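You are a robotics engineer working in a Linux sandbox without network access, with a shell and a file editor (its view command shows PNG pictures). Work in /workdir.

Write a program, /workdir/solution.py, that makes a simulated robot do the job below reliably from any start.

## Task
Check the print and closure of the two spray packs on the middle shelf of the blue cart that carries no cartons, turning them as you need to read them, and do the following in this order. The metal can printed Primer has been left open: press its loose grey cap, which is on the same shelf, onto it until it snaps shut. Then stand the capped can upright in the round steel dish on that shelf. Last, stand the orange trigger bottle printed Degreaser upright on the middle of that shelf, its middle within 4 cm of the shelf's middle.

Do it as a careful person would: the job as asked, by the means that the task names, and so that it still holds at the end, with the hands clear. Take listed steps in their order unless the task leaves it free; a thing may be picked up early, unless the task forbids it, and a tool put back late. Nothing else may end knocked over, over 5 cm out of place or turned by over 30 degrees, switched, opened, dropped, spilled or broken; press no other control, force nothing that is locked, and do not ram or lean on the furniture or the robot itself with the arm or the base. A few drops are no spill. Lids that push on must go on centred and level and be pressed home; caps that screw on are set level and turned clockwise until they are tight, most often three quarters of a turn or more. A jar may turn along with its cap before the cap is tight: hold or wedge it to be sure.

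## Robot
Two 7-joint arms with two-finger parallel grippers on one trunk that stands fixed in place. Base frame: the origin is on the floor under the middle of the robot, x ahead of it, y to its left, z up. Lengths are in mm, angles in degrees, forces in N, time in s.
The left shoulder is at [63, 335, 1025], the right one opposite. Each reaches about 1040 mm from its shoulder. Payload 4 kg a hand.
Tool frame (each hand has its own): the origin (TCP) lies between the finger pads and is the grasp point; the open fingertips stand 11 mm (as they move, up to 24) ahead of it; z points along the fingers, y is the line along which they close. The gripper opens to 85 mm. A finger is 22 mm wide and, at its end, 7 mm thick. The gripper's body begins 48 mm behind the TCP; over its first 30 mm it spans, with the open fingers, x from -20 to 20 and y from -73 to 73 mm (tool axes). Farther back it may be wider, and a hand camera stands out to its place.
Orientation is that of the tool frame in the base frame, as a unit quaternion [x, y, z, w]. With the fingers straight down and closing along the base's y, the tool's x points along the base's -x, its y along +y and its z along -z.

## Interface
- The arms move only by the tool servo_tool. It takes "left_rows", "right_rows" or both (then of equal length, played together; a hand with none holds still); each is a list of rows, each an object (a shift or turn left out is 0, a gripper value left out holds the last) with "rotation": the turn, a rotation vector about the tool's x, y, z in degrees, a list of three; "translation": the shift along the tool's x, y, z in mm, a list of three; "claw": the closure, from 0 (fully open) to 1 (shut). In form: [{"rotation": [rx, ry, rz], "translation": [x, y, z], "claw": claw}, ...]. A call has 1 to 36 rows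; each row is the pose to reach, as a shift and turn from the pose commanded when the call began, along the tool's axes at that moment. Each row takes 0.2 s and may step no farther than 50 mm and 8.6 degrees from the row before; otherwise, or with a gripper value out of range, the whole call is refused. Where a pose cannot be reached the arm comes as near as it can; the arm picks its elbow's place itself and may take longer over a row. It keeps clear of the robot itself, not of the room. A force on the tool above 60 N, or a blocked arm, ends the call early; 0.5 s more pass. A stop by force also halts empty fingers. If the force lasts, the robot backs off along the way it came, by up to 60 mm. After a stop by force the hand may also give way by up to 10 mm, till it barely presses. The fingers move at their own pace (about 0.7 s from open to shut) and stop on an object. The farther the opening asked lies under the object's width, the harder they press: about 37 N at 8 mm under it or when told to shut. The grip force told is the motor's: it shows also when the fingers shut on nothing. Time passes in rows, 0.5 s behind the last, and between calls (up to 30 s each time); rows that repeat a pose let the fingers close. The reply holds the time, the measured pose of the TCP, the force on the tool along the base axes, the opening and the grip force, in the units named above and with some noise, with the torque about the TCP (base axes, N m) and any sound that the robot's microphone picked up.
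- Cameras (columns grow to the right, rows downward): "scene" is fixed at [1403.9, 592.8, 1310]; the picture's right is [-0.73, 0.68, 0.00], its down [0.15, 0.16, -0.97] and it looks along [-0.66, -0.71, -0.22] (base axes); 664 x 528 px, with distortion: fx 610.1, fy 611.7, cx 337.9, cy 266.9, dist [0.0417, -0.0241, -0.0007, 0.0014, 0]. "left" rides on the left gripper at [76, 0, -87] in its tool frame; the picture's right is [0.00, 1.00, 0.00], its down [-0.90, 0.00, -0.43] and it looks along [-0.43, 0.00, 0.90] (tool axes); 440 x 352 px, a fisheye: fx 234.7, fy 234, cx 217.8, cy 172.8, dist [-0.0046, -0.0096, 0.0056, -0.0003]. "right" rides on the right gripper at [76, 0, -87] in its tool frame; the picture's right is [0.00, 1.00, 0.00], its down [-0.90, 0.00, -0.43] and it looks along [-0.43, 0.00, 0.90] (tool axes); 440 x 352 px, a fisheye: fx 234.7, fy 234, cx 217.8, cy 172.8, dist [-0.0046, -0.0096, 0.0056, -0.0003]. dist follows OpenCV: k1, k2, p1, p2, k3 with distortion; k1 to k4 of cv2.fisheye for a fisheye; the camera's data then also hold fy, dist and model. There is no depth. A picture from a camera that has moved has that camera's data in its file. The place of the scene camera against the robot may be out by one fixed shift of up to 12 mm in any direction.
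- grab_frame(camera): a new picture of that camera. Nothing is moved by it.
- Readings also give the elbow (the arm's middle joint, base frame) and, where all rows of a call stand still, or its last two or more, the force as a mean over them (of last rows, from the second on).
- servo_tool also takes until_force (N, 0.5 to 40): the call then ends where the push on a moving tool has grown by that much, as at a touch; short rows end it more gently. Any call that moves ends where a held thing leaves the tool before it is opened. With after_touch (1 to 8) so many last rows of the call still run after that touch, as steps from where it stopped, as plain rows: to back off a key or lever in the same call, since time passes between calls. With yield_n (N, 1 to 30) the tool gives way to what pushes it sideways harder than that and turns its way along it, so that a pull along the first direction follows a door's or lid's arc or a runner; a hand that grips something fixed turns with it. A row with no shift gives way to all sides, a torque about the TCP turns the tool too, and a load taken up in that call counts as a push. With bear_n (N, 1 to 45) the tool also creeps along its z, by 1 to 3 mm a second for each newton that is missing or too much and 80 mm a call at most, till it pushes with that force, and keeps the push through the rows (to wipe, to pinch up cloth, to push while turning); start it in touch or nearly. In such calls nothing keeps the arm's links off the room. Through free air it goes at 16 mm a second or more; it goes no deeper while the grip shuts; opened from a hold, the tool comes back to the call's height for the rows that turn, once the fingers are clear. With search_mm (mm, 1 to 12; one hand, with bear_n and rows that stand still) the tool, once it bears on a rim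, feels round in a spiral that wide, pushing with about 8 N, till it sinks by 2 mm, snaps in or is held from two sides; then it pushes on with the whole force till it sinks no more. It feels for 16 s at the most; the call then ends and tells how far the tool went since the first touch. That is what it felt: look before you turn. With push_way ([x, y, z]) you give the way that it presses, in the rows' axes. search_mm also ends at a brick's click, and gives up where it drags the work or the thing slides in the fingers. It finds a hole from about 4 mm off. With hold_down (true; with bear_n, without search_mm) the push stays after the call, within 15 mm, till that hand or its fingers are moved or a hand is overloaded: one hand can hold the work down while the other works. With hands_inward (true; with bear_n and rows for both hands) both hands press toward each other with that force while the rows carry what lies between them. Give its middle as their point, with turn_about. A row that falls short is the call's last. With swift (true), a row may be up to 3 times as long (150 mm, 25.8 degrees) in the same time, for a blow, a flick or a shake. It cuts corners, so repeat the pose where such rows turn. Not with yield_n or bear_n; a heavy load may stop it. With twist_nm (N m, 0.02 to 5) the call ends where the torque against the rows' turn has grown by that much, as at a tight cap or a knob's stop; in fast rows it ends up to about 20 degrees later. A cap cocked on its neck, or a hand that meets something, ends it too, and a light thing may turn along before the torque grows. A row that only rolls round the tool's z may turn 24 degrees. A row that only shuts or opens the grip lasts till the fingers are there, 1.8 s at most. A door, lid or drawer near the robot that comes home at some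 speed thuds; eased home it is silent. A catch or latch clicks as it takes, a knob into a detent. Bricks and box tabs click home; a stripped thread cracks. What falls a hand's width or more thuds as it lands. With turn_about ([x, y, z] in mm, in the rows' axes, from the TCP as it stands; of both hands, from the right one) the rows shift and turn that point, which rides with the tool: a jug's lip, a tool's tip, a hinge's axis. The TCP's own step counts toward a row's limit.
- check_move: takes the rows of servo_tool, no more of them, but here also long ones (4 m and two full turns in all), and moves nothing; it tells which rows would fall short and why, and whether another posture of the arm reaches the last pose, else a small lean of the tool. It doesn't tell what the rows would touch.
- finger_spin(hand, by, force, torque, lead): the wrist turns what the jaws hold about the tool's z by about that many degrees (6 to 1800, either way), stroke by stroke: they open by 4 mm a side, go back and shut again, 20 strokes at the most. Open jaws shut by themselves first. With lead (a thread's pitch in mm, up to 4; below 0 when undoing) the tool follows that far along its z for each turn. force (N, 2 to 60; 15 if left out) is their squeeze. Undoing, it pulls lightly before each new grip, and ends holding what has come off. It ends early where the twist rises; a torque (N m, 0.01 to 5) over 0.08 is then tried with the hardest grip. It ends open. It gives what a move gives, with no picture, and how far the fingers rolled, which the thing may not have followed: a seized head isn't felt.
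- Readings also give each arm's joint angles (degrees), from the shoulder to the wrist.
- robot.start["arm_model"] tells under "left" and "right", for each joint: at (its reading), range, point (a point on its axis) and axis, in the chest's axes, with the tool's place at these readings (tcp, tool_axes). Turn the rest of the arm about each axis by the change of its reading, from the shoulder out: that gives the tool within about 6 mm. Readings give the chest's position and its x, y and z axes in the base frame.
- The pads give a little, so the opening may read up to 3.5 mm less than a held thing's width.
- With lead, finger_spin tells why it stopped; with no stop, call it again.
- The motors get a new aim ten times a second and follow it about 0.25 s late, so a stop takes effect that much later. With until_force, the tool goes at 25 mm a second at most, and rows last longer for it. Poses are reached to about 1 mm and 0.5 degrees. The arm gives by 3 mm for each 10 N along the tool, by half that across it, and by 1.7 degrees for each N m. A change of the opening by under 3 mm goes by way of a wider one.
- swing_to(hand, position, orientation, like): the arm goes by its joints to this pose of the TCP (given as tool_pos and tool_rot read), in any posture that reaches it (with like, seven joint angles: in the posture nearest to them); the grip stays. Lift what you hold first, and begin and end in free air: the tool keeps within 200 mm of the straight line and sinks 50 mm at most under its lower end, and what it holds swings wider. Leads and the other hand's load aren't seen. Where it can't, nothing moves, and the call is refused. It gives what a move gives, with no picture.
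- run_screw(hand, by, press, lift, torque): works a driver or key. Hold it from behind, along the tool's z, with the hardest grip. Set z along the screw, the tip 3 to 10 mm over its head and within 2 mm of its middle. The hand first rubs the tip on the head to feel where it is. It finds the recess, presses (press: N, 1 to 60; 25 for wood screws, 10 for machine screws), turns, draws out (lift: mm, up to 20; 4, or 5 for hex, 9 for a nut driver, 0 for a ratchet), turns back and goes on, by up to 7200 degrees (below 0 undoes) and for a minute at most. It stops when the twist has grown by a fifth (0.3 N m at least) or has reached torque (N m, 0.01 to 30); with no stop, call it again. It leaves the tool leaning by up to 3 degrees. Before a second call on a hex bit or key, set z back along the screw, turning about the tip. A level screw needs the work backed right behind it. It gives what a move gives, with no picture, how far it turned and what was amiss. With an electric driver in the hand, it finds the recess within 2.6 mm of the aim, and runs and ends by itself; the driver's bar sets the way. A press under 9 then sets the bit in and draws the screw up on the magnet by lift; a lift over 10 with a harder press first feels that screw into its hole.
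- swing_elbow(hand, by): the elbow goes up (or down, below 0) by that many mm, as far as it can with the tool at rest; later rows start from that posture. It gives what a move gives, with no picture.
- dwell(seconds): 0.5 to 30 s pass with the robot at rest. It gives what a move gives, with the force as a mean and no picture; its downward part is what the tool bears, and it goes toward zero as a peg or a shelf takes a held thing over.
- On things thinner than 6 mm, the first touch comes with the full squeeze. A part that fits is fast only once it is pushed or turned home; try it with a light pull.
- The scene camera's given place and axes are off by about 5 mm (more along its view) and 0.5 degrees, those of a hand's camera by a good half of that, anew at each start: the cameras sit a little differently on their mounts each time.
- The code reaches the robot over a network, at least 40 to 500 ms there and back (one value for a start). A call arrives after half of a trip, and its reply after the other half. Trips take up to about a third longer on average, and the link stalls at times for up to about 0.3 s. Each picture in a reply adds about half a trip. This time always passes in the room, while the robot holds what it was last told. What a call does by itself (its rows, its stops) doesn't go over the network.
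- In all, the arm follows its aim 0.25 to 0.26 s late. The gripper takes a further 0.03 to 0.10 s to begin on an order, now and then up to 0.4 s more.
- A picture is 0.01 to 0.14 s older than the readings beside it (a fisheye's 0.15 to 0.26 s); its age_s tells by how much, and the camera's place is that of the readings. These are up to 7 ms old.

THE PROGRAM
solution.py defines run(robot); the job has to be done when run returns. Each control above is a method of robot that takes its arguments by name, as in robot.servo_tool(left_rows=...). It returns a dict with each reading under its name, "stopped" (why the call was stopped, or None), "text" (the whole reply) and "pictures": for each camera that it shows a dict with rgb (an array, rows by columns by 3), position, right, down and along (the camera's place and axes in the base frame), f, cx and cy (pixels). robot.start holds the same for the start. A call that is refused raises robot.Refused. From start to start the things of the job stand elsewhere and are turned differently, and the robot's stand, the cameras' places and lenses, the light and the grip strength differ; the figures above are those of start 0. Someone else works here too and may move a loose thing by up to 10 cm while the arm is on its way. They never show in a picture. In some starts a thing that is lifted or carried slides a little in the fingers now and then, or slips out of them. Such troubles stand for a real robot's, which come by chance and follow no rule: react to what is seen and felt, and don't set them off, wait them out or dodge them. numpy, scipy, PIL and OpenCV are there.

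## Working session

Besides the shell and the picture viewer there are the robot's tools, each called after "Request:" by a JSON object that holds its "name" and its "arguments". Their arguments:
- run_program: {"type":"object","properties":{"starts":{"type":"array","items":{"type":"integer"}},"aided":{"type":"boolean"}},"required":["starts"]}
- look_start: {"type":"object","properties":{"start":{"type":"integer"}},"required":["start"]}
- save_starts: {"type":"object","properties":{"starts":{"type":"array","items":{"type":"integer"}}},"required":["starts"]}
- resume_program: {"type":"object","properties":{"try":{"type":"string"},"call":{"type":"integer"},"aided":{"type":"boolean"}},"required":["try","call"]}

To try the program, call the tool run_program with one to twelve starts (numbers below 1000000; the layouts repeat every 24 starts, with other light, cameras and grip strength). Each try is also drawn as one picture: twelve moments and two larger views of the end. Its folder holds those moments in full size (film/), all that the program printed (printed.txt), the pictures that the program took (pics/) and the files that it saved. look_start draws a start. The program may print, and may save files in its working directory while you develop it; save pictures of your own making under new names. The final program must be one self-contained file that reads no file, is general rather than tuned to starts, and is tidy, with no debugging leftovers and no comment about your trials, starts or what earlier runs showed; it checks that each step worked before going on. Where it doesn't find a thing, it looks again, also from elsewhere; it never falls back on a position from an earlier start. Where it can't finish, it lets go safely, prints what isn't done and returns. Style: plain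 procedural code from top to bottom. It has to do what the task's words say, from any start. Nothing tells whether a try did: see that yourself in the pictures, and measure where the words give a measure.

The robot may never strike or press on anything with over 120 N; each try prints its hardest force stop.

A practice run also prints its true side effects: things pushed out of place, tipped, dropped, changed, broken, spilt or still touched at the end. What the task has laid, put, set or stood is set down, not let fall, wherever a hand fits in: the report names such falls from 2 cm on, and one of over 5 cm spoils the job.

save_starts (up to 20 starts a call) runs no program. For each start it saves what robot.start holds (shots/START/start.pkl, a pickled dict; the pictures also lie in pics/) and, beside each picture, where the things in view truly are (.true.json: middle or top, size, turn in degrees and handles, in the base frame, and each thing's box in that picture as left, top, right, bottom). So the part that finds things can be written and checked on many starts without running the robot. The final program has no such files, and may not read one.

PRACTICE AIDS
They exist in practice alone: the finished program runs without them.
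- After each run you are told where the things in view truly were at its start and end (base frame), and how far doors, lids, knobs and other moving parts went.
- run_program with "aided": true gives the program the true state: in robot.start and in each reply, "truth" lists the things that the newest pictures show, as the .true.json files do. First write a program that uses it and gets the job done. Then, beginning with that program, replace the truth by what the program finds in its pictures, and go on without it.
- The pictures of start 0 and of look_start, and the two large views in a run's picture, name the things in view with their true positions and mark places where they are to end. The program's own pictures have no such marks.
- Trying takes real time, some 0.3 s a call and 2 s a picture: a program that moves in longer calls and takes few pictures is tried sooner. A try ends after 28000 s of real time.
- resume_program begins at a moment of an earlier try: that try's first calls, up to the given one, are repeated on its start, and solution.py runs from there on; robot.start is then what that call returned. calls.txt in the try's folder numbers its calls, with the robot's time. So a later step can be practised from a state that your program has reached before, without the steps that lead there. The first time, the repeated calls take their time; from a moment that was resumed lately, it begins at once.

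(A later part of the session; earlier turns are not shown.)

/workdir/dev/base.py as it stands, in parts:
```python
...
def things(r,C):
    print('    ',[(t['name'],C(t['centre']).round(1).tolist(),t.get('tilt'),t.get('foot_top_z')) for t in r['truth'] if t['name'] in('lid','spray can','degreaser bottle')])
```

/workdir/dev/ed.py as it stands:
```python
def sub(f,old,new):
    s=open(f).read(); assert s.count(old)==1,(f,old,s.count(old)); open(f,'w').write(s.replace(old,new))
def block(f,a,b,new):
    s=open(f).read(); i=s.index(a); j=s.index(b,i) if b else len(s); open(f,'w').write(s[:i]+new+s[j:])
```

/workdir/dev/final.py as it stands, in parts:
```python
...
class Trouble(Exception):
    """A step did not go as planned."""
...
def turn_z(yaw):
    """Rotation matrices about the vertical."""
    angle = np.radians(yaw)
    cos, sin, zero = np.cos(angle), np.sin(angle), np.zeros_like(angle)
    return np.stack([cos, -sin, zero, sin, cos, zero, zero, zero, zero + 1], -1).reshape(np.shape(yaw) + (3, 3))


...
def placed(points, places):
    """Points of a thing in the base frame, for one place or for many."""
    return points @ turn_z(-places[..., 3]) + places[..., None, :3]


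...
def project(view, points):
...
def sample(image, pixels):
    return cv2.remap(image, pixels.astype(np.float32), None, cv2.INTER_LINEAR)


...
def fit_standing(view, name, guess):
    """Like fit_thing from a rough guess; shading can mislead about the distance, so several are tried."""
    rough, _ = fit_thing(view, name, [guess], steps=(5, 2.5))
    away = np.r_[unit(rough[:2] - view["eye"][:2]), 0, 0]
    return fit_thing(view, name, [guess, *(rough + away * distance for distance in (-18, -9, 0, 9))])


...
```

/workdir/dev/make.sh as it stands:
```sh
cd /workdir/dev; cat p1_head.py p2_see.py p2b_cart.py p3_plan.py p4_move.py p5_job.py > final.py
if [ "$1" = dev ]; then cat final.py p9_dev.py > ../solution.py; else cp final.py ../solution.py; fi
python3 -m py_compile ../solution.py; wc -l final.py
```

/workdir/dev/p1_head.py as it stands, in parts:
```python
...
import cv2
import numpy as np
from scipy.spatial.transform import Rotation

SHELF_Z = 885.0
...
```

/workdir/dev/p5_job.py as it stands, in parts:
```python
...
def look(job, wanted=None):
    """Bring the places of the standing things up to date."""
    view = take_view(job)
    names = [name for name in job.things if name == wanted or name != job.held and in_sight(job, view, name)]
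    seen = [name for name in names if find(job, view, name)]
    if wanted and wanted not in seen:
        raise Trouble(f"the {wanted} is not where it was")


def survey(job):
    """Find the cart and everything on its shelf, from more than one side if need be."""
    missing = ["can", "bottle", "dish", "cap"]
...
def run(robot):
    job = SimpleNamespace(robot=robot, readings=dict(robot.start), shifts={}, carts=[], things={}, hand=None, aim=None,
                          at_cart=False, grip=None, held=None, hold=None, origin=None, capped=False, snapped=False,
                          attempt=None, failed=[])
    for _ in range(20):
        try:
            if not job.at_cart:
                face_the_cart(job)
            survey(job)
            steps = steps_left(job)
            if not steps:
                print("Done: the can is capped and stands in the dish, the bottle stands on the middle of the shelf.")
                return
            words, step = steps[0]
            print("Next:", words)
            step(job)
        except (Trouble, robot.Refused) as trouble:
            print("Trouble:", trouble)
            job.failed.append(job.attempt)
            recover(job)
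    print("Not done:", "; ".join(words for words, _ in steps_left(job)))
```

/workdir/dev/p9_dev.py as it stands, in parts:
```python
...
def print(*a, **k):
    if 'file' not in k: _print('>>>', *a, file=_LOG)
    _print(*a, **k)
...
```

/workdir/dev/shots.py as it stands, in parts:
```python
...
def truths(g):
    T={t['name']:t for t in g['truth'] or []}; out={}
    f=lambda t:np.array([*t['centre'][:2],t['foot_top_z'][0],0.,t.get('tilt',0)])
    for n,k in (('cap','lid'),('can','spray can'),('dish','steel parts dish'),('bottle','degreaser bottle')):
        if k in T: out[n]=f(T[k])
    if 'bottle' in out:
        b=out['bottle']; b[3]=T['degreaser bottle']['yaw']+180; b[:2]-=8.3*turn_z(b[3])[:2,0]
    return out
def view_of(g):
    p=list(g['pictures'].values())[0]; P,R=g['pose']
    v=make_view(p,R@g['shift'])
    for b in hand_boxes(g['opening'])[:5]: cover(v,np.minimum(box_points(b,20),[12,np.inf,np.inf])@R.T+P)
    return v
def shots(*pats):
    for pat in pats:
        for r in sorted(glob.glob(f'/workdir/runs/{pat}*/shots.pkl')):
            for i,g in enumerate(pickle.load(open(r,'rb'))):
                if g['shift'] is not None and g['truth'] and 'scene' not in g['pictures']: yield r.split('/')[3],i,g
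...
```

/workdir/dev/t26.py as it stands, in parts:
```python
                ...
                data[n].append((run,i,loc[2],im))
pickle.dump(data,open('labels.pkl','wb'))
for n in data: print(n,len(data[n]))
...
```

View /workdir/pics/v.png

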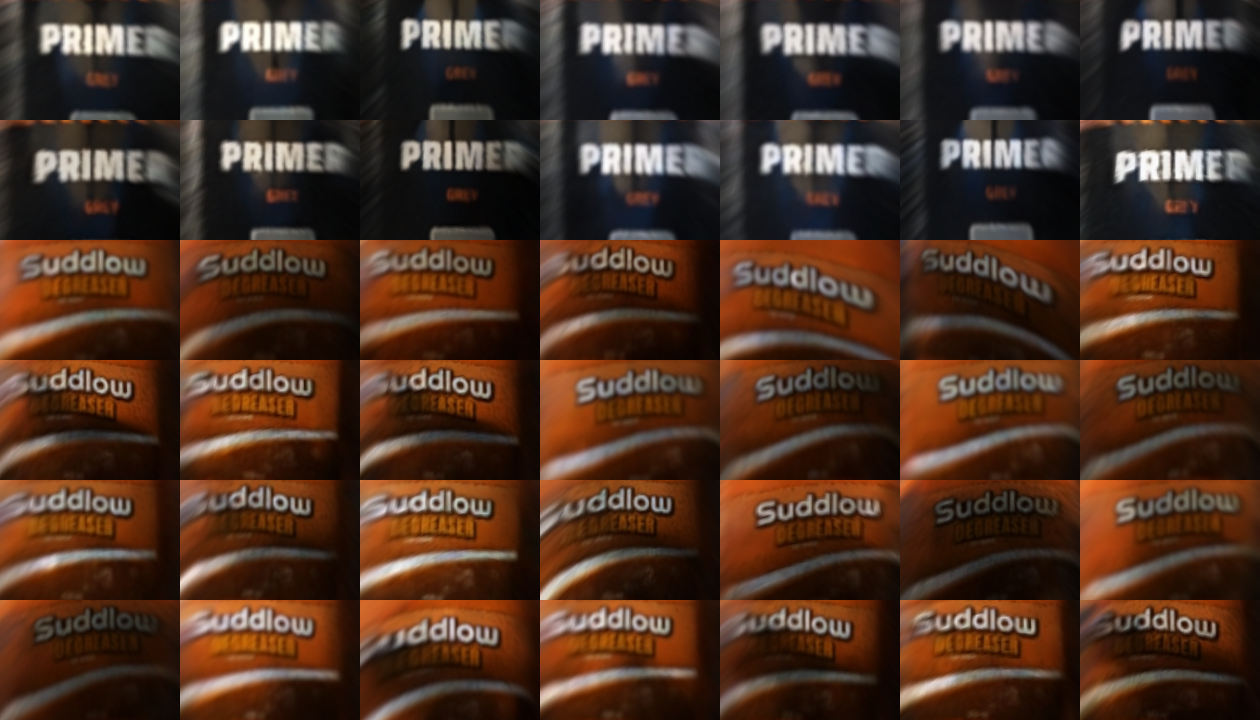

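```bash
cd /workdir/dev; cat > t27.py <<'EOF'
import pickle,cv2,numpy as np,itertools,time
np.set_printoptions(suppress=True,linewidth=200,precision=2)
data=pickle.load(open('labels.pkl','rb'))
def band(im,a,b): return cv2.GaussianBlur(im,(0,0),a)-cv2.GaussianBlur(im,(0,0),b)
def render(word,th,font):
    im=np.zeros((120,1000),np.uint8); x=20
    for ch in word:
        l=np.zeros((120,160),np.uint8); cv2.putText(l,ch,(30,100),font,3.5,255,th)
        c=np.flatnonzero(l.any(0)); l=l[:,c[0]:c[-1]+1]; im[:,x:x+l.shape[1]]=l; x+=l.shape[1]+10
    r=np.flatnonzero(im.any(1)); return im[r[0]:r[-1]+1,20:x-10].astype(np.float32)
def score(im,word,W,H,th,font,mode):
    g=np.log(im[...,1]+20)
    g=band(g,.8,3) if mode==0 else cv2.Sobel(cv2.GaussianBlur(g,(0,0),1),-1,1,0)
    t0=render(word,th,font); best=-1
    for w in W:
        t=cv2.copyMakeBorder(cv2.resize(t0,(int(w*2),int(H*2)),interpolation=cv2.INTER_AREA),1,1,2,2,0)
        t=cv2.GaussianBlur(t,(0,0),1)
        t=band(t,.8,3) if mode==0 else cv2.Sobel(t,-1,1,0)
        for sh in (-.2,-.1,0,.1,.2):
            gg=cv2.warpAffine(g,np.array([[1,0,0],[sh,1,-sh*g.shape[1]/2]]),g.shape[::-1])
            s=cv2.matchTemplate(gg,t,cv2.TM_CCOEFF_NORMED).max()
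            if s>best: best=s; bw=w
    return best,bw
for n,words,W,H in (('can',['PRIMER','ENAMEL','CLEAR','GREASE','SEALER'],np.arange(48,68,2),15),('bottle',['DEGREASER','DESCALER','DETERGENT','CLEANER','SANITISER'],np.arange(40,58,1.5),10)):
  for mode,th in itertools.product((0,1),(12,18)):
    r=np.array([[score(d[3],w,W,H,th,cv2.FONT_HERSHEY_SIMPLEX,mode) for w in words] for d in data[n] if d[2]>70])
    S=r[...,0]; print(n,mode,th,len(S),'true',np.percentile(S[:,0],[0,10,50]),'decoy',np.percentile(S[:,1:].max(1),[50,90,100]),'wins',(S.argmax(1)==0).mean(),'w',np.percentile(r[:,0,1],[10,50,90]))
EOF
python3 t27.py
```

```text
can 0 12 33 true [0.31 0.32 0.35] decoy [0.34 0.38 0.4 ] wins 0.6363636363636364 w [50.4 52.  54. ]
can 0 18 33 true [0.36 0.39 0.42] decoy [0.4  0.44 0.46] wins 0.8484848484848485 w [52. 54. 60.]
can 1 12 33 true [0.33 0.35 0.38] decoy [0.33 0.36 0.4 ] wins 0.9090909090909091 w [50. 52. 54.]
can 1 18 33 true [0.4  0.42 0.45] decoy [0.4  0.43 0.48] wins 0.9090909090909091 w [50. 52. 54.]
bottle 0 12 31 true [0.27 0.3  0.32] decoy [0.39 0.41 0.41] wins 0.0 w [40.  41.5 41.5]
bottle 0 18 31 true [0.42 0.45 0.47] decoy [0.4  0.42 0.43] wins 1.0 w [40.  41.5 43. ]
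bottle 1 12 31 true [0.36 0.41 0.44] decoy [0.4  0.43 0.44] wins 0.9354838709677419 w [40.  41.5 41.5]
bottle 1 18 31 true [0.45 0.5  0.53] decoy [0.43 0.45 0.46] wins 1.0 w [40.  41.5 43. ]
```

```bash
cd /workdir/dev; cat > t28.py <<'EOF'
import pickle,cv2,numpy as np,itertools,time
np.set_printoptions(suppress=True,linewidth=200,precision=2)
data=pickle.load(open('labels.pkl','rb'))
def render(word,th,gap):
    ls=[]
    for ch in word:
        l=cv2.putText(np.zeros((140,160),np.uint8),ch,(30,110),0,3.5,255,th)
        ls.append(np.pad(l[l.any(1)][:,l.any(0)],((0,0),(gap,gap))))
    return np.hstack([cv2.resize(l,(l.shape[1],100)) for l in ls]).astype(np.float32)
def prep(g,b): return cv2.Sobel(cv2.GaussianBlur(g,(0,0),b),-1,1,0)
def score(G,word,W,H,th,gap,b):
    t0=render(word,th,gap); best=-1
    for w in W:
        t=prep(cv2.resize(t0,(int(w*2),int(H*2)),interpolation=cv2.INTER_AREA),np.hypot(b,1))
        s=cv2.matchTemplate(G,t,cv2.TM_CCOEFF_NORMED).max()
        if s>best: best=s; bw=w
    return best,bw
for n,words,W,Hs in (('can',['PRIMER','ENAMEL','GREASE','SEALER'],np.arange(50,66,2),(14,16)),('bottle',['DEGREASER','DESCALER','DETERGENT','SANITISER'],np.arange(36,48,1),(8,10))):
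  out=[]
  for b in (1,):
   Gs=[]
   for d in [d for d in data[n] if d[2]>70][::2]:
    g=prep(np.log(d[3][...,1]+20),b)
    Gs.append(np.vstack([cv2.warpAffine(g,np.array([[1,0,0],[sh,1,-sh*g.shape[1]/2]]),g.shape[::-1]) for sh in (-.2,-.1,0,.1,.2)]))
   for th,gap,H in itertools.product((20,26,32),(3,6),Hs):
    r=np.array([[score(G,w,W,H,th,gap,b) for w in words] for G in Gs])
    S=r[...,0]; print(n,b,th,gap,H,'true',np.percentile(S[:,0],[0,10,50]),'decoy',np.percentile(S[:,1:].max(1),[50,90,100]),'wins %.2f'%(S.argmax(1)==0).mean(),'w',np.percentile(r[:,0,1],[10,50,90]))
EOF
python3 t28.py
```

```text
can 1 20 3 14 true [0.45 0.46 0.48] decoy [0.42 0.43 0.48] wins 0.94 w [52.  54.  56.8]
can 1 20 3 16 true [0.42 0.43 0.45] decoy [0.4  0.42 0.46] wins 0.94 w [52. 54. 56.]
can 1 20 6 14 true [0.47 0.47 0.5 ] decoy [0.45 0.47 0.54] wins 0.88 w [52. 52. 54.]
can 1 20 6 16 true [0.45 0.45 0.48] decoy [0.42 0.45 0.52] wins 0.94 w [52. 54. 56.]
can 1 26 3 14 true [0.46 0.47 0.48] decoy [0.45 0.47 0.53] wins 0.94 w [52.  54.  56.8]
can 1 26 3 16 true [0.44 0.45 0.47] decoy [0.42 0.45 0.5 ] wins 0.94 w [52.  54.  58.8]
can 1 26 6 14 true [0.48 0.48 0.51] decoy [0.47 0.49 0.57] wins 0.88 w [52. 54. 60.]
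can 1 26 6 16 true [0.46 0.48 0.49] decoy [0.45 0.47 0.55] wins 0.88 w [52. 54. 60.]
can 1 32 3 14 true [0.46 0.46 0.49] decoy [0.45 0.48 0.54] wins 0.88 w [52.  58.  60.8]
can 1 32 3 16 true [0.45 0.46 0.49] decoy [0.43 0.47 0.52] wins 0.94 w [52.  58.  60.8]
can 1 32 6 14 true [0.48 0.49 0.52] decoy [0.47 0.49 0.58] wins 0.88 w [52. 58. 60.]
can 1 32 6 16 true [0.48 0.48 0.51] decoy [0.46 0.47 0.56] wins 0.94 w [52.  58.  60.8]
bottle 1 20 3 8 true [0.5  0.53 0.61] decoy [0.56 0.58 0.58] wins 0.81 w [40.5 42.  43. ]
bottle 1 20 3 10 true [0.48 0.5  0.57] decoy [0.53 0.54 0.55] wins 0.75 w [40.5 42.  43. ]
bottle 1 20 6 8 true [0.6  0.61 0.69] decoy [0.61 0.64 0.65] wins 0.94 w [40. 42. 43.]
bottle 1 20 6 10 true [0.56 0.58 0.66] decoy [0.57 0.59 0.6 ] wins 0.94 w [40.5 42.  43. ]
bottle 1 26 3 8 true [0.59 0.61 0.69] decoy [0.62 0.65 0.66] wins 1.00 w [40. 42. 43.]
bottle 1 26 3 10 true [0.57 0.59 0.66] decoy [0.58 0.6  0.62] wins 1.00 w [40.5 42.  43. ]
bottle 1 26 6 8 true [0.63 0.67 0.73] decoy [0.67 0.7  0.71] wins 0.94 w [39.5 42.  43. ]
bottle 1 26 6 10 true [0.6  0.63 0.71] decoy [0.63 0.66 0.67] wins 1.00 w [40. 42. 43.]
bottle 1 32 3 8 true [0.61 0.66 0.74] decoy [0.67 0.71 0.72] wins 0.94 w [39.5 42.  43. ]
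bottle 1 32 3 10 true [0.59 0.64 0.71] decoy [0.63 0.67 0.68] wins 1.00 w [39.5 42.  43. ]
bottle 1 32 6 8 true [0.66 0.7  0.77] decoy [0.71 0.74 0.77] wins 1.00 w [38.5 43.  43. ]
bottle 1 32 6 10 true [0.61 0.67 0.74] decoy [0.67 0.7  0.73] wins 0.94 w [39.5 42.  43. ]
```

```bash
cd /workdir/dev; cat > t29.py <<'EOF'
import pickle,cv2,numpy as np,itertools,time
np.set_printoptions(suppress=True,linewidth=200,precision=2)
data=pickle.load(open('labels.pkl','rb'))
def word_match(strip,word,height,width,th,pad):
    total=np.zeros_like(strip); 
    for letter in word:
        g=cv2.putText(np.zeros((140,160),np.uint8),letter,(30,110),0,3.5,255,th)
        g=g[g.any(1)][:,g.any(0)]
        w=max(round(g.shape[1]*width/(60+th)),2)
        g=cv2.GaussianBlur(np.pad(cv2.resize(g,(w,height),interpolation=cv2.INTER_AREA),((pad,pad),(1,1))).astype(np.float32),(0,0),1)
        m=cv2.matchTemplate(np.pad(strip,[(0,s-1) for s in g.shape],'edge'),g,cv2.TM_CCOEFF_NORMED)
        total=np.pad(cv2.dilate(total,np.ones((3,3)))+m,((0,0),(w+2,0)))[:,:strip.shape[1]]
        best=total.max()
    return best/len(word)
for n,words,Ws,Hs in (('can',['PRIMER','ENAMEL','GREASE','SEALER','DEGREASER'],(15,17,19),(26,29)),('bottle',['DEGREASER','DESCALER','DETERGENT','SANITISER','PRIMER'],(7,8),(15,18))):
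  for th,H,pad in itertools.product((20,26),Hs,(0,2)):
    r=np.array([[[word_match(np.log(d[3][...,1]+20),w,H,W,th,pad) for W in Ws] for w in words] for d in [d for d in data[n] if d[2]>70][::2]])
    S=r.max(2); print(n,th,H,pad,'true',np.percentile(S[:,0],[0,10,50]),'decoy',np.percentile(S[:,1:].max(1),[50,90,100]),'wins %.2f'%(S.argmax(1)==0).mean(),'w',np.bincount(r[:,0].argmax(1)))
EOF
python3 t29.py
```

```text
can 20 26 0 true [0.45 0.45 0.5 ] decoy [0.48 0.48 0.51] wins 0.71 w [ 0  3 14]
can 20 26 2 true [0.56 0.59 0.6 ] decoy [0.57 0.6  0.61] wins 1.00 w [ 1  3 13]
can 20 29 0 true [0.45 0.46 0.49] decoy [0.45 0.47 0.48] wins 0.82 w [ 0  3 14]
can 20 29 2 true [0.64 0.65 0.67] decoy [0.57 0.59 0.6 ] wins 1.00 w [ 2 14  1]
can 26 26 0 true [0.49 0.52 0.54] decoy [0.52 0.55 0.56] wins 0.76 w [ 0 13  4]
can 26 26 2 true [0.59 0.63 0.65] decoy [0.62 0.66 0.67] wins 0.88 w [ 0 16  1]
can 26 29 0 true [0.51 0.55 0.57] decoy [0.5  0.52 0.53] wins 1.00 w [ 0 16  1]
can 26 29 2 true [0.67 0.71 0.74] decoy [0.66 0.67 0.67] wins 1.00 w [ 0 17]
bottle 20 15 0 true [0.5  0.53 0.61] decoy [0.56 0.58 0.59] wins 0.81 w [ 0 16]
bottle 20 15 2 true [0.6  0.73 0.77] decoy [0.76 0.8  0.81] wins 0.44 w [ 3 13]
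bottle 20 18 0 true [0.41 0.43 0.5 ] decoy [0.55 0.58 0.59] wins 0.06 w [ 1 15]
bottle 20 18 2 true [0.58 0.68 0.71] decoy [0.76 0.81 0.81] wins 0.00 w [ 2 14]
bottle 26 15 0 true [0.56 0.63 0.71] decoy [0.62 0.63 0.66] wins 0.88 w [ 0 16]
bottle 26 15 2 true [0.67 0.77 0.8 ] decoy [0.79 0.84 0.84] wins 0.56 w [ 1 15]
bottle 26 18 0 true [0.51 0.54 0.63] decoy [0.6  0.62 0.66] wins 0.62 w [ 0 16]
bottle 26 18 2 true [0.64 0.76 0.79] decoy [0.8  0.84 0.85] wins 0.31 w [ 1 15]
```

```bash
cd /workdir/dev; cat > p2c_print.py <<'EOF'

# ---------------------------------------------------------------- the print
# The word on each pack, the height of its letters, and the half length and half width of the pack.

PRINTS = {"can": ("PRIMER", 15, 31.7, 31.7), "bottle": ("DEGREASER", 9, 41, 27)}


def flat_label(view, place, length, width):
    """The side of the pack that faces the camera, rolled flat at two pixels to the mm."""
    eye = (view["eye"] - place[:3]) @ turn_z(place[3])
    around = np.arctan2(eye[1] / width, eye[0] / length) + np.linspace(-1.3, 1.3, 600)
    ring = np.c_[length * np.cos(around), width * np.sin(around)]
    run = np.r_[0, np.cumsum(np.linalg.norm(np.diff(ring, axis=0), axis=1))]
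    ring = ring[np.searchsorted(run, np.arange(0, run[-1], 0.5))]
    points = np.array([np.c_[ring, np.full(len(ring), height)] for height in np.arange(108, 30, -0.5)])
    return np.log(sample(view["image"], project(view, placed(points, place)))[..., 1] + 20)


def word_match(label, word, height):
    """How well the upright strokes of the word in bold letters fit the label, at the best width and slant."""
    letters = [cv2.putText(np.zeros((140, 160), np.uint8), letter, (30, 110), cv2.FONT_HERSHEY_SIMPLEX, 3.5, 255, 26)
               for letter in word]
    line = np.hstack([np.pad(letter[22:125, letter.any(0)], ((0, 0), (5, 5))) for letter in letters])
    slants = [cv2.warpAffine(cv2.Sobel(label, -1, 1, 0), np.array([[1, 0, 0], [slant, 1, 0]]), label.shape[::-1])
              for slant in (-0.2, -0.1, 0, 0.1, 0.2)]
    best = 0
    for width in range(76, 132, 3):
        sized = cv2.resize(line.astype(np.float32), (width, 2 * height), interpolation=cv2.INTER_AREA)
        strokes = cv2.Sobel(cv2.GaussianBlur(sized, (0, 0), 1.4), -1, 1, 0)
        best = max(best, cv2.matchTemplate(np.vstack(slants), strokes, cv2.TM_CCOEFF_NORMED).max())
    return best


def print_reads(view, name, place):
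    """Whether the pack's own word fits its label well, and better than the other pack's word does."""
    word, height, *half_axes = PRINTS[name]
    label = flat_label(view, place, *half_axes)
    scores = {other: word_match(label, other, height) for other, *_ in PRINTS.values()}
    return scores[word] > 0.4 and scores[word] == max(scores.values())
EOF
sed -i 's/p2b_cart.py/p2b_cart.py p2c_print.py/' make.sh; sh make.sh dev
cat > t30.py <<'EOF'
from shots import *
import time
out={'can':[],'bottle':[]}
for run,i,g in shots('023','022'):
    T=truths(g); P,R=g['pose']
    for n in out:
        if n in T and not g['held']:
            loc=(T[n][:3]-P)@R; h=P[2]-T[n][2]
            if abs(loc[1])<8 and 70<loc[2]<110 and h>50:
                v=view_of(g); pl,sc=fit_standing(v,n,T[n][:4]); t=time.time()
                lab=flat_label(v,pl,*PRINTS[n][2:])
                out[n].append([word_match(lab,w,PRINTS[n][1]) for w in ('PRIMER','DEGREASER',PRINTS[n][0][::-1])]+[word_match(lab[::-1].copy(),PRINTS[n][0],PRINTS[n][1]),time.time()-t])
np.set_printoptions(precision=2)
for n in out: a=np.array(out[n]); print(n,len(a)); print(np.percentile(a,[0,10,50,90,100],axis=0)); print(np.bincount(a[:,:3].argmax(1)))
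EOF
python3 t30.py
```

```text
1090 final.pyTraceback (most recent call last):
  File "/workdir/dev/t30.py", line 12, in <module>
    out[n].append([word_match(lab,w,PRINTS[n][1]) for w in ('PRIMER','DEGREASER',PRINTS[n][0][::-1])]+[word_match(lab[::-1].copy(),PRINTS[n][0],PRINTS[n][1]),time.time()-t])
                   ~~~~~~~~~~^^^^^^^^^^^^^^^^^^^^
  File "/workdir/dev/final.py", line 345, in word_match
    slants = [cv2.warpAffine(cv2.Sobel(label, -1, 1, 0), np.array([[1, 0, 0], [slant, 1, 0]]), label.shape[::-1])
              ~~~~~~~~~~~~~~^^^^^^^^^^^^^^^^^^^^^^^^^^^^^^^^^^^^^^^^^^^^^^^^^^^^^^^^^^^^^^^^^^^^^^^^^^^^^^^^^^^^^
cv2.error: OpenCV(4.12.0) /io/opencv/modules/imgproc/src/imgwarp.cpp:2729: error: (-215:Assertion failed) (M0.type() == CV_32F || M0.type() == CV_64F) && M0.rows == 2 && M0.cols == 3 in function 'warpAffine'
```

```bash
cd /workdir/dev; sed -i 's/np.array(\[\[1, 0, 0\], \[slant, 1, 0\]\])/np.float32([[1, 0, 0], [slant, 1, 0]])/' p2c_print.py; sh make.sh dev; python3 t30.py
```

```text
1090 final.py
can 33
[[0.45 0.42 0.41 0.46 0.15]
 [0.46 0.46 0.43 0.48 0.17]
 [0.49 0.47 0.46 0.52 0.19]
 [0.51 0.5  0.49 0.56 0.22]
 [0.54 0.52 0.5  0.57 0.24]]
[20 10  3]
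bottle 31
[[0.52 0.6  0.54 0.58 0.13]
 [0.54 0.64 0.59 0.61 0.16]
 [0.56 0.7  0.63 0.74 0.19]
 [0.58 0.77 0.68 1.   0.22]
 [0.61 0.78 0.8  1.   0.28]]
[ 0 30  1]
```

```bash
cd /workdir/dev; cat > t31.py <<'EOF'
import pickle,cv2,numpy as np,itertools,time
from PIL import Image,ImageDraw,ImageFont
np.set_printoptions(suppress=True,linewidth=200,precision=2)
data=pickle.load(open('labels.pkl','rb'))
font=ImageFont.load_default(100)
def render(word,th,gap):
    ls=[]
    for ch in word:
        m=font.getmask(ch,stroke_width=th); l=np.array(m,np.float32).reshape(m.size[::-1])
        im=Image.new('L',(140,140)); ImageDraw.Draw(im).text((20,10),ch,255,font,stroke_width=th); l=np.array(im,np.float32)
        ls.append(np.pad(l[:,l.any(0)],((0,0),(gap,gap))))
    l=np.hstack(ls); return l[l.any(1)]
def prep(g,b,mode):
    g=cv2.GaussianBlur(g,(0,0),b)
    return cv2.Sobel(g,-1,1,0) if mode==0 else g-cv2.blur(g,(13,1))
def score(G,t0,W,H,mode):
    best=-1
    for w in W:
        t=prep(cv2.resize(t0,(int(w*2),int(H*2)),interpolation=cv2.INTER_AREA),1.4,mode)
        s=cv2.matchTemplate(G,t,cv2.TM_CCOEFF_NORMED).max()
        if s>best: best=s; bw=w
    return best,bw
for n,words,W,Hs in (('can',['PRIMER','ENAMEL','DEGREASER','SEALER'],np.arange(48,66,1.5),(14,)),('bottle',['DEGREASER','DESCALER','PRIMER','SANITISER'],np.arange(37,48,1),(8.5,))):
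  for mode in (0,1):
   Gs=[]
   for d in [d for d in data[n] if d[2]>70][::2]:
    g=prep(d[3][...,1].copy(),1,mode)
    Gs.append(np.vstack([cv2.warpAffine(g,np.array([[1,0,0],[sh,1,-sh*g.shape[1]/2]]),g.shape[::-1],borderMode=cv2.BORDER_REFLECT) for sh in (-.2,-.1,0,.1,.2)]))
   for th,gap,H in itertools.product((5,8,11),(2,5),Hs):
    ts=[render(w,th,gap) for w in words]
    r=np.array([[score(G,t,W,H,mode) for t in ts] for G in Gs])
    S=r[...,0]; print(n,mode,th,gap,H,'true',np.percentile(S[:,0],[0,10,50]),'decoy',np.percentile(S[:,1:].max(1),[50,90,100]),'wins %.2f'%(S.argmax(1)==0).mean(),'w',np.percentile(r[:,0,1],[10,50,90]))
EOF
python3 t31.py
```

```text
can 0 5 2 14 true [0.45 0.48 0.5 ] decoy [0.42 0.44 0.44] wins 1.00 w [60.  60.  62.7]
can 0 5 5 14 true [0.59 0.61 0.64] decoy [0.42 0.45 0.45] wins 1.00 w [60.  60.  62.1]
can 0 8 2 14 true [0.54 0.56 0.6 ] decoy [0.46 0.48 0.49] wins 1.00 w [58.5 60.  61.2]
can 0 8 5 14 true [0.62 0.65 0.67] decoy [0.47 0.51 0.53] wins 1.00 w [58.5 60.  62.1]
can 0 11 2 14 true [0.57 0.59 0.62] decoy [0.48 0.52 0.57] wins 1.00 w [58.5 60.  60.6]
can 0 11 5 14 true [0.59 0.63 0.65] decoy [0.5  0.54 0.59] wins 1.00 w [58.5 60.  61.2]
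can 1 5 2 14 true [0.51 0.52 0.53] decoy [0.49 0.5  0.51] wins 1.00 w [60.  61.5 62.7]
can 1 5 5 14 true [0.62 0.64 0.66] decoy [0.49 0.51 0.55] wins 1.00 w [60.  60.  62.1]
can 1 8 2 14 true [0.58 0.59 0.63] decoy [0.52 0.53 0.58] wins 1.00 w [58.5 60.  62.1]
can 1 8 5 14 true [0.64 0.66 0.68] decoy [0.54 0.58 0.64] wins 1.00 w [58.5 60.  62.1]
can 1 11 2 14 true [0.61 0.62 0.64] decoy [0.54 0.58 0.67] wins 0.88 w [58.5 60.  61.2]
can 1 11 5 14 true [0.61 0.65 0.67] decoy [0.57 0.62 0.7 ] wins 0.88 w [58.5 60.  62.1]
bottle 0 5 2 8.5 true [0.42 0.46 0.49] decoy [0.52 0.56 0.57] wins 0.06 w [39.  42.  42.5]
bottle 0 5 5 8.5 true [0.5  0.6  0.64] decoy [0.56 0.6  0.6 ] wins 0.94 w [40.5 42.  43. ]
bottle 0 8 2 8.5 true [0.52 0.58 0.63] decoy [0.58 0.61 0.62] wins 0.88 w [40.5 42.  43. ]
bottle 0 8 5 8.5 true [0.62 0.67 0.74] decoy [0.65 0.7  0.72] wins 0.88 w [40.5 42.  43. ]
bottle 0 11 2 8.5 true [0.61 0.63 0.71] decoy [0.66 0.71 0.73] wins 0.81 w [40.5 42.  43. ]
bottle 0 11 5 8.5 true [0.68 0.69 0.76] decoy [0.71 0.77 0.79] wins 0.88 w [40.5 42.  43. ]
bottle 1 5 2 8.5 true [0.47 0.49 0.52] decoy [0.56 0.59 0.62] wins 0.00 w [41.5 42.  43.5]
bottle 1 5 5 8.5 true [0.56 0.63 0.67] decoy [0.63 0.65 0.67] wins 0.88 w [41.5 42.  43. ]
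bottle 1 8 2 8.5 true [0.57 0.61 0.66] decoy [0.64 0.67 0.67] wins 0.69 w [41.5 42.  43. ]
bottle 1 8 5 8.5 true [0.68 0.7  0.77] decoy [0.71 0.76 0.78] wins 0.81 w [41.5 43.  43. ]
bottle 1 11 2 8.5 true [0.67 0.67 0.75] decoy [0.72 0.76 0.78] wins 0.75 w [41.5 43.  43. ]
bottle 1 11 5 8.5 true [0.7  0.72 0.8 ] decoy [0.76 0.83 0.84] wins 0.69 w [41.5 43.  43. ]
```

```bash
cd /workdir/dev; python3 - <<'EOF'
from ed import *
block('p2c_print.py','    return np.log(sample','def print_reads','''    return sample(view["image"], project(view, placed(points, place)))[..., 1]


def word_match(label, word, height):
    """How well the upright strokes of the word in bold letters fit the label, at the best width and slant."""
    letters = []
    for letter in word:
        page = Image.new("L", (140, 140))
        ImageDraw.Draw(page).text((20, 10), letter, 255, ImageFont.load_default(100), stroke_width=7)
        letters.append(np.pad(np.float32(page)[:, np.any(page, 0)], ((0, 0), (5, 5))))
    line = np.hstack(letters)
    slants = [cv2.warpAffine(cv2.Sobel(label, -1, 1, 0), np.float32([[1, 0, 0], [slant, 1, 0]]), label.shape[::-1],
                             borderMode=cv2.BORDER_REFLECT) for slant in (-0.2, -0.1, 0, 0.1, 0.2)]
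    best = 0
    for width in range(76, 132, 2):
        sized = cv2.resize(line[line.any(1)], (width, 2 * height), interpolation=cv2.INTER_AREA)
        strokes = cv2.Sobel(cv2.GaussianBlur(sized, (0, 0), 1.4), -1, 1, 0)
        best = max(best, cv2.matchTemplate(np.vstack(slants), strokes, cv2.TM_CCOEFF_NORMED).max())
    return best


''')
sub('p2c_print.py','"PRIMER", 15,','"PRIMER", 14,')
sub('p2c_print.py','> 0.4 and','> 0.55 and')
sub('p1_head.py','import numpy as np\n','import numpy as np\nfrom PIL import Image, ImageDraw, ImageFont\n')
EOF
sh make.sh dev; sed -i 's/word_match(lab\[::-1\].copy()/word_match(lab[:,::-1].copy()/' t30.py; python3 t30.py; python3 -c "import PIL; print(PIL.__version__)"
```

```text
1094 final.py
can 33
[[0.6  0.48 0.4  0.43 0.24]
 [0.65 0.49 0.41 0.44 0.27]
 [0.66 0.51 0.43 0.46 0.29]
 [0.69 0.54 0.45 0.47 0.34]
 [0.71 0.54 0.46 0.48 0.51]]
[33]
bottle 31
[[0.49 0.58 0.58 0.55 0.19]
 [0.5  0.63 0.59 0.57 0.28]
 [0.54 0.69 0.61 0.61 0.3 ]
 [0.56 0.72 0.62 0.63 0.35]
 [0.58 0.74 0.64 0.65 0.38]]
[ 0 31]
12.3.0
```

```bash
cd /workdir/dev; python3 - <<'EOF'
from ed import *
block('p2c_print.py','def print_reads',None,'''def print_reads(view, name, place):
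    """Whether the pack's word fits its label well, and better than the other pack's word or its own backwards."""
    word, height, *half_axes = PRINTS[name]
    label = flat_label(view, place, *half_axes)
    rivals = [other for other, *_ in PRINTS.values() if other != word] + [word[::-1]]
    return word_match(label, word, height) > max(0.55, *(word_match(label, rival, height) for rival in rivals))
''')
sub('p5_job.py','''        raise Trouble(f"the {wanted} is not where it was")
''','''        raise Trouble(f"the {wanted} is not where it was")
    if wanted in job.unread and print_reads(view, wanted, job.things[wanted]):
        job.unread.remove(wanted)
        print(f"The {wanted} is printed {PRINTS[wanted][0]}.")
''')
sub('p5_job.py','''    """Bring the places of the standing things up to date."""''','''    """Bring the places of the standing things up to date, and read the print on the wanted one."""''')
sub('p5_job.py','attempt=None, failed=[])','attempt=None, failed=[], unread=list(PRINTS))')
sub('p5_job.py','''            if not steps:
                print("Done''','''            if not steps:
                for name in job.unread:
                    print(f"The print on the {name} could not be read; it was told by its shape and colour.")
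                print("Done''')
EOF
sh make.sh dev
```

```text
1099 final.py
```

Request:
{"name": "run_program", "arguments": {"starts": [42,53,71,73,76,78,79,81,82,83,85,86], "aided": true}}

```text
start 42: the program ran to its end; ended at 257 s after 113 calls; force stops 0; side effects: none; picture: runs/024_start42/film.png
truly, at the start (base frame, mm): spray can middle [636.0, 83.0, 974.0], turned -90.0 degrees; dish top [664.0, -53.0, 899.0], turned -90.0 degrees; degreaser bottle middle [819.0, 209.0, 997.0], turned -90.0 degrees; left blue cart middle shelf top [784.0, 58.0, 885.0], turned -100.0 degrees; lid middle [649.0, 200.0, 911.0], turned -90.0 degrees; steel parts dish middle [664.0, -53.0, 906.0], turned -90.0 degrees
truly, at the end (base frame, mm): spray can middle [664.0, -54.0, 988.0], turned -89.0 degrees; dish top [664.0, -54.0, 899.0], turned -90.0 degrees; degreaser bottle middle [785.0, 67.0, 997.0], turned -125.0 degrees; left blue cart middle shelf top [784.0, 58.0, 885.0], turned -100.0 degrees; lid middle [664.0, -54.0, 1072.0], turned -91.0 degrees; steel parts dish middle [664.0, -54.0, 906.0], turned -90.0 degrees; degreaser bottle trigger middle [802.0, 92.0, 1065.0], turned to -0.0 degrees (shut 0.0, open 20.0); left blue cart middle [784.0, 58.0, 702.0], turned -100.0 degrees
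truly, parts that move: degreaser bottle trigger turns from 0 (shut) to 20 (open) degrees: -0 at the start, -0 to -0 on the way, -0 at the end
Next: press the cap onto the can
The can is printed PRIMER.
Next: stand the can in the dish
Next: stand the bottle on the middle of the shelf
The bottle is printed DEGREASER.
Done: the can is capped and stands in the dish, the bottle stands on the middle of the shelf.

start 53: the program ran to its end; ended at 183 s after 102 calls; force stops 0; side effects: none; picture: runs/024_start53/film.png
truly, at the start (base frame, mm): spray can middle [822.0, -17.0, 974.0], turned -90.0 degrees; dish top [850.0, -154.0, 899.0], turned -90.0 degrees; degreaser bottle middle [1005.0, 108.0, 997.0], turned -90.0 degrees; left blue cart middle shelf top [970.0, -42.0, 885.0], turned -100.0 degrees
truly, at the end (base frame, mm): spray can middle [853.0, -152.0, 988.0], turned -107.0 degrees; dish top [850.0, -154.0, 899.0], turned -90.0 degrees; degreaser bottle middle [976.0, -23.0, 997.0], turned -108.0 degrees; left blue cart middle shelf top [970.0, -42.0, 885.0], turned -100.0 degrees; lid middle [853.0, -152.0, 1072.0], turned -106.0 degrees; steel parts dish middle [850.0, -154.0, 906.0], turned -90.0 degrees; degreaser bottle trigger middle [985.0, 7.0, 1065.0], turned to -0.0 degrees (shut 0.0, open 20.0); left blue cart middle [970.0, -42.0, 702.0], turned -100.0 degrees
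truly, parts that move: degreaser bottle trigger turns from 0 (shut) to 20 (open) degrees: -0 at the start, -0 to -0 on the way, -0 at the end
Next: press the cap onto the can
The can is printed PRIMER.
Next: stand the can in the dish
Next: stand the bottle on the middle of the shelf
The bottle is printed DEGREASER.
Done: the can is capped and stands in the dish, the bottle stands on the middle of the shelf.

start 71: the program ran to its end; ended at 183 s after 102 calls; force stops 0; side effects: none; picture: runs/024_start71/film.png
truly, at the start (base frame, mm): spray can middle [775.0, -17.0, 974.0], turned -90.0 degrees; dish top [803.0, -153.0, 899.0], turned -90.0 degrees; degreaser bottle middle [958.0, 109.0, 997.0], turned -90.0 degrees; left blue cart middle shelf top [923.0, -42.0, 885.0], turned -100.0 degrees
truly, at the end (base frame, mm): spray can middle [803.0, -154.0, 988.0], turned -97.0 degrees; dish top [803.0, -154.0, 899.0], turned -90.0 degrees; degreaser bottle middle [928.0, -21.0, 997.0], turned -109.0 degrees; left blue cart middle shelf top [923.0, -42.0, 885.0], turned -100.0 degrees; lid middle [803.0, -154.0, 1072.0], turned -97.0 degrees; steel parts dish middle [803.0, -154.0, 906.0], turned -90.0 degrees; degreaser bottle trigger middle [938.0, 8.0, 1065.0], turned to -0.0 degrees (shut 0.0, open 20.0); left blue cart middle [923.0, -42.0, 702.0], turned -100.0 degrees
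truly, parts that move: degreaser bottle trigger turns from 0 (shut) to 20 (open) degrees: -0 at the start, -0 to -0 on the way, -0 at the end
Next: press the cap onto the can
The can is printed PRIMER.
Next: stand the can in the dish
Next: stand the bottle on the middle of the shelf
The bottle is printed DEGREASER.
Done: the can is capped and stands in the dish, the bottle stands on the middle of the shelf.

start 73: the program ran to its end; ended at 185 s after 99 calls; force stops 0; side effects: none; picture: runs/024_start73/film.png
truly, at the start (base frame, mm): spray can middle [737.0, 1.0, 974.0], turned -90.0 degrees; dish top [765.0, -135.0, 899.0], turned -90.0 degrees; degreaser bottle middle [920.0, 127.0, 997.0], turned -90.0 degrees; left blue cart middle shelf top [885.0, -24.0, 885.0], turned -100.0 degrees
truly, at the end (base frame, mm): spray can middle [766.0, -134.0, 988.0], turned -95.0 degrees; dish top [765.0, -135.0, 899.0], turned -90.0 degrees; degreaser bottle middle [892.0, 1.0, 997.0], turned -126.0 degrees; left blue cart middle shelf top [885.0, -24.0, 885.0], turned -100.0 degrees; lid middle [766.0, -134.0, 1072.0], turned -94.0 degrees; steel parts dish middle [765.0, -135.0, 906.0], turned -90.0 degrees; degreaser bottle trigger middle [910.0, 26.0, 1065.0], turned to -0.0 degrees (shut 0.0, open 20.0); left blue cart middle [885.0, -24.0, 702.0], turned -100.0 degrees
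truly, parts that move: degreaser bottle trigger turns from 0 (shut) to 20 (open) degrees: -0 at the start, -0 to -0 on the way, -0 at the end
Next: press the cap onto the can
The can is printed PRIMER.
Next: stand the can in the dish
Next: stand the bottle on the middle of the shelf
The bottle is printed DEGREASER.
Done: the can is capped and stands in the dish, the bottle stands on the middle of the shelf.

start 76: the program ran to its end; ended at 222 s after 104 calls; force stops 0; side effects: none; picture: runs/024_start76/film.png
truly, at the start (base frame, mm): spray can middle [737.0, -184.0, 974.0], turned -90.0 degrees; dish top [765.0, -321.0, 899.0], turned -90.0 degrees; degreaser bottle middle [920.0, -59.0, 997.0], turned -90.0 degrees; left blue cart middle shelf top [885.0, -209.0, 885.0], turned -100.0 degrees; lid middle [750.0, -67.0, 911.0], turned -90.0 degrees
truly, at the end (base frame, mm): spray can middle [767.0, -322.0, 988.0], turned -96.0 degrees; dish top [765.0, -321.0, 899.0], turned -90.0 degrees; degreaser bottle middle [894.0, -193.0, 997.0], turned -144.0 degrees; left blue cart middle shelf top [885.0, -209.0, 885.0], turned -100.0 degrees; lid middle [767.0, -322.0, 1072.0], turned -95.0 degrees; steel parts dish middle [765.0, -321.0, 906.0], turned -90.0 degrees; degreaser bottle trigger middle [919.0, -175.0, 1065.0], turned to -0.0 degrees (shut 0.0, open 20.0); left blue cart middle [885.0, -209.0, 702.0], turned -100.0 degrees
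truly, parts that move: degreaser bottle trigger turns from 0 (shut) to 20 (open) degrees: -0 at the start, -0 to -0 on the way, -0 at the end
Next: press the cap onto the can
The can is printed PRIMER.
Next: stand the can in the dish
Next: stand the bottle on the middle of the shelf
The bottle is printed DEGREASER.
Done: the can is capped and stands in the dish, the bottle stands on the middle of the shelf.

start 78: the program ran to its end; ended at 187 s after 102 calls; force stops 0; side effects: none; picture: runs/024_start78/film.png
truly, at the start (base frame, mm): spray can middle [787.0, 49.0, 974.0], turned -90.0 degrees; dish top [815.0, -87.0, 899.0], turned -90.0 degrees; degreaser bottle middle [970.0, 175.0, 997.0], turned -90.0 degrees; left blue cart middle shelf top [935.0, 24.0, 885.0], turned -100.0 degrees
truly, at the end (base frame, mm): spray can middle [815.0, -90.0, 988.0], turned -91.0 degrees; dish top [815.0, -87.0, 899.0], turned -90.0 degrees; degreaser bottle middle [940.0, 42.0, 997.0], turned -110.0 degrees; left blue cart middle shelf top [935.0, 24.0, 885.0], turned -100.0 degrees; lid middle [815.0, -90.0, 1072.0], turned -90.0 degrees; steel parts dish middle [815.0, -87.0, 906.0], turned -90.0 degrees; degreaser bottle trigger middle [951.0, 71.0, 1065.0], turned to -0.0 degrees (shut 0.0, open 20.0); left blue cart middle [935.0, 24.0, 702.0], turned -100.0 degrees
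truly, parts that move: degreaser bottle trigger turns from 0 (shut) to 20 (open) degrees: -0 at the start, -0 to -0 on the way, -0 at the end
Next: press the cap onto the can
The can is printed PRIMER.
Next: stand the can in the dish
Next: stand the bottle on the middle of the shelf
The bottle is printed DEGREASER.
Done: the can is capped and stands in the dish, the bottle stands on the middle of the shelf.

start 79: the program ran to its end; ended at 216 s after 108 calls; force stops 0; side effects: none; picture: runs/024_start79/film.png
truly, at the start (base frame, mm): spray can middle [666.0, -17.0, 974.0], turned -90.0 degrees; dish top [694.0, -154.0, 899.0], turned -90.0 degrees; degreaser bottle middle [849.0, 108.0, 997.0], turned -90.0 degrees; left blue cart middle shelf top [814.0, -42.0, 885.0], turned -100.0 degrees; lid middle [679.0, 100.0, 911.0], turned -90.0 degrees
truly, at the end (base frame, mm): spray can middle [695.0, -154.0, 988.0], turned -90.0 degrees; dish top [694.0, -154.0, 899.0], turned -90.0 degrees; degreaser bottle middle [822.0, -22.0, 997.0], turned -138.0 degrees; left blue cart middle shelf top [814.0, -42.0, 885.0], turned -100.0 degrees; lid middle [695.0, -154.0, 1072.0], turned -90.0 degrees; steel parts dish middle [694.0, -154.0, 906.0], turned -90.0 degrees; degreaser bottle trigger middle [844.0, -1.0, 1065.0], turned to -0.0 degrees (shut 0.0, open 20.0); left blue cart middle [814.0, -42.0, 702.0], turned -100.0 degrees
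truly, parts that move: degreaser bottle trigger turns from 0 (shut) to 20 (open) degrees: -0 at the start, -0 to -0 on the way, -0 at the end
Next: press the cap onto the can
The can is printed PRIMER.
Next: stand the can in the dish
Next: stand the bottle on the middle of the shelf
The bottle is printed DEGREASER.
Done: the can is capped and stands in the dish, the bottle stands on the middle of the shelf.

start 81: the program ran to its end; ended at 245 s after 109 calls; force stops 0; side effects: none; picture: runs/024_start81/film.png
truly, at the start (base frame, mm): spray can middle [677.0, 33.0, 974.0], turned -90.0 degrees; dish top [705.0, -104.0, 899.0], turned -90.0 degrees; degreaser bottle middle [860.0, 158.0, 997.0], turned -90.0 degrees; left blue cart middle shelf top [825.0, 8.0, 885.0], turned -100.0 degrees
truly, at the end (base frame, mm): spray can middle [708.0, -104.0, 988.0], turned -95.0 degrees; dish top [705.0, -104.0, 899.0], turned -90.0 degrees; degreaser bottle middle [833.0, 11.0, 997.0], turned -126.0 degrees; left blue cart middle shelf top [825.0, 8.0, 885.0], turned -100.0 degrees; lid middle [708.0, -104.0, 1072.0], turned -100.0 degrees; steel parts dish middle [705.0, -104.0, 906.0], turned -90.0 degrees; degreaser bottle trigger middle [851.0, 36.0, 1065.0], turned to -0.0 degrees (shut 0.0, open 20.0); left blue cart middle [825.0, 8.0, 702.0], turned -100.0 degrees
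truly, parts that move: degreaser bottle trigger turns from 0 (shut) to 20 (open) degrees: -0 at the start, -0 to -0 on the way, -0 at the end
Next: press the cap onto the can
The can is printed PRIMER.
Next: stand the can in the dish
Next: stand the bottle on the middle of the shelf
The bottle is printed DEGREASER.
Done: the can is capped and stands in the dish, the bottle stands on the middle of the shelf.

start 82: the program ran to its end; ended at 198 s after 96 calls; force stops 0; side effects: none; picture: runs/024_start82/film.png
truly, at the start (base frame, mm): spray can middle [787.0, -181.0, 974.0], turned -90.0 degrees; dish top [815.0, -317.0, 899.0], turned -90.0 degrees; degreaser bottle middle [970.0, -55.0, 997.0], turned -90.0 degrees; left blue cart middle shelf top [935.0, -206.0, 885.0], turned -100.0 degrees
truly, at the end (base frame, mm): spray can middle [815.0, -317.0, 988.0], turned -95.0 degrees; dish top [815.0, -318.0, 899.0], turned -90.0 degrees; degreaser bottle middle [936.0, -199.0, 997.0], turned -132.0 degrees; left blue cart middle shelf top [935.0, -206.0, 885.0], turned -100.0 degrees; lid middle [815.0, -317.0, 1072.0], turned -95.0 degrees; steel parts dish middle [815.0, -318.0, 906.0], turned -90.0 degrees; degreaser bottle trigger middle [957.0, -177.0, 1065.0], turned to -0.0 degrees (shut 0.0, open 20.0); left blue cart middle [935.0, -206.0, 702.0], turned -100.0 degrees
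truly, parts that move: degreaser bottle trigger turns from 0 (shut) to 20 (open) degrees: -0 at the start, -0 to -0 on the way, -0 at the end
Next: press the cap onto the can
The can is printed PRIMER.
Next: stand the can in the dish
Next: stand the bottle on the middle of the shelf
The bottle is printed DEGREASER.
Done: the can is capped and stands in the dish, the bottle stands on the middle of the shelf.

start 83: the program ran to its end; ended at 203 s after 104 calls; force stops 0; side effects: none; picture: runs/024_start83/film.png
truly, at the start (base frame, mm): spray can middle [787.0, -42.0, 974.0], turned -90.0 degrees; dish top [815.0, -179.0, 899.0], turned -90.0 degrees; degreaser bottle middle [970.0, 83.0, 997.0], turned -90.0 degrees; left blue cart middle shelf top [935.0, -67.0, 885.0], turned -100.0 degrees
truly, at the end (base frame, mm): spray can middle [814.0, -181.0, 988.0], turned -103.0 degrees; dish top [815.0, -179.0, 899.0], turned -90.0 degrees; degreaser bottle middle [938.0, -47.0, 997.0], turned -109.0 degrees; left blue cart middle shelf top [935.0, -67.0, 885.0], turned -100.0 degrees; lid middle [814.0, -181.0, 1072.0], turned -102.0 degrees; steel parts dish middle [815.0, -179.0, 906.0], turned -90.0 degrees; degreaser bottle trigger middle [948.0, -18.0, 1065.0], turned to -0.0 degrees (shut 0.0, open 20.0); left blue cart middle [935.0, -67.0, 702.0], turned -100.0 degrees
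truly, parts that move: degreaser bottle trigger turns from 0 (shut) to 20 (open) degrees: -0 at the start, -0 to -0 on the way, -0 at the end
Next: press the cap onto the can
The can is printed PRIMER.
Next: stand the can in the dish
Next: stand the bottle on the middle of the shelf
The bottle is printed DEGREASER.
Done: the can is capped and stands in the dish, the bottle stands on the middle of the shelf.

start 85: the program ran to its end; ended at 217 s after 103 calls; force stops 0; side effects: none; picture: runs/024_start85/film.png
truly, at the start (base frame, mm): spray can middle [687.0, -133.0, 974.0], turned -90.0 degrees; dish top [715.0, -270.0, 899.0], turned -90.0 degrees; degreaser bottle middle [870.0, -8.0, 997.0], turned -90.0 degrees; left blue cart middle shelf top [835.0, -158.0, 885.0], turned -100.0 degrees; steel parts dish middle [715.0, -270.0, 906.0], turned -90.0 degrees
truly, at the end (base frame, mm): spray can middle [715.0, -269.0, 988.0], turned -96.0 degrees; dish top [715.0, -270.0, 899.0], turned -90.0 degrees; degreaser bottle middle [843.0, -136.0, 997.0], turned -144.0 degrees; left blue cart middle shelf top [835.0, -158.0, 885.0], turned -100.0 degrees; lid middle [715.0, -269.0, 1072.0], turned -90.0 degrees; steel parts dish middle [715.0, -270.0, 906.0], turned -90.0 degrees; degreaser bottle trigger middle [868.0, -118.0, 1065.0], turned to -0.0 degrees (shut 0.0, open 20.0); left blue cart middle [835.0, -158.0, 702.0], turned -100.0 degrees
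truly, parts that move: degreaser bottle trigger turns from 0 (shut) to 20 (open) degrees: -0 at the start, -0 to -0 on the way, -0 at the end
Next: press the cap onto the can
Trouble: the cap has slid too far through the fingers
Next: press the cap onto the can
The can is printed PRIMER.
Next: stand the can in the dish
Next: stand the bottle on the middle of the shelf
The bottle is printed DEGREASER.
Done: the can is capped and stands in the dish, the bottle stands on the middle of the shelf.

start 86: the program ran to its end; ended at 207 s after 103 calls; force stops 0; side effects: none; picture: runs/024_start86/film.png
truly, at the start (base frame, mm): spray can middle [811.0, -67.0, 974.0], turned -90.0 degrees; dish top [839.0, -204.0, 899.0], turned -90.0 degrees; degreaser bottle middle [994.0, 58.0, 997.0], turned -90.0 degrees; left blue cart middle shelf top [959.0, -92.0, 885.0], turned -100.0 degrees
truly, at the end (base frame, mm): spray can middle [836.0, -201.0, 988.0], turned -114.0 degrees; dish top [839.0, -204.0, 899.0], turned -90.0 degrees; degreaser bottle middle [961.0, -66.0, 997.0], turned -107.0 degrees; left blue cart middle shelf top [959.0, -92.0, 885.0], turned -100.0 degrees; lid middle [836.0, -201.0, 1072.0], turned -109.0 degrees; steel parts dish middle [839.0, -204.0, 906.0], turned -90.0 degrees; degreaser bottle trigger middle [970.0, -37.0, 1065.0], turned to -0.0 degrees (shut 0.0, open 20.0); left blue cart middle [959.0, -92.0, 702.0], turned -100.0 degrees
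truly, parts that move: degreaser bottle trigger turns from 0 (shut) to 20 (open) degrees: -0 at the start, -0 to -0 on the way, -0 at the end
Next: press the cap onto the can
The can is printed PRIMER.
Next: stand the can in the dish
Next: stand the bottle on the middle of the shelf
The bottle is printed DEGREASER.
Done: the can is capped and stands in the dish, the bottle stands on the middle of the shelf.
```

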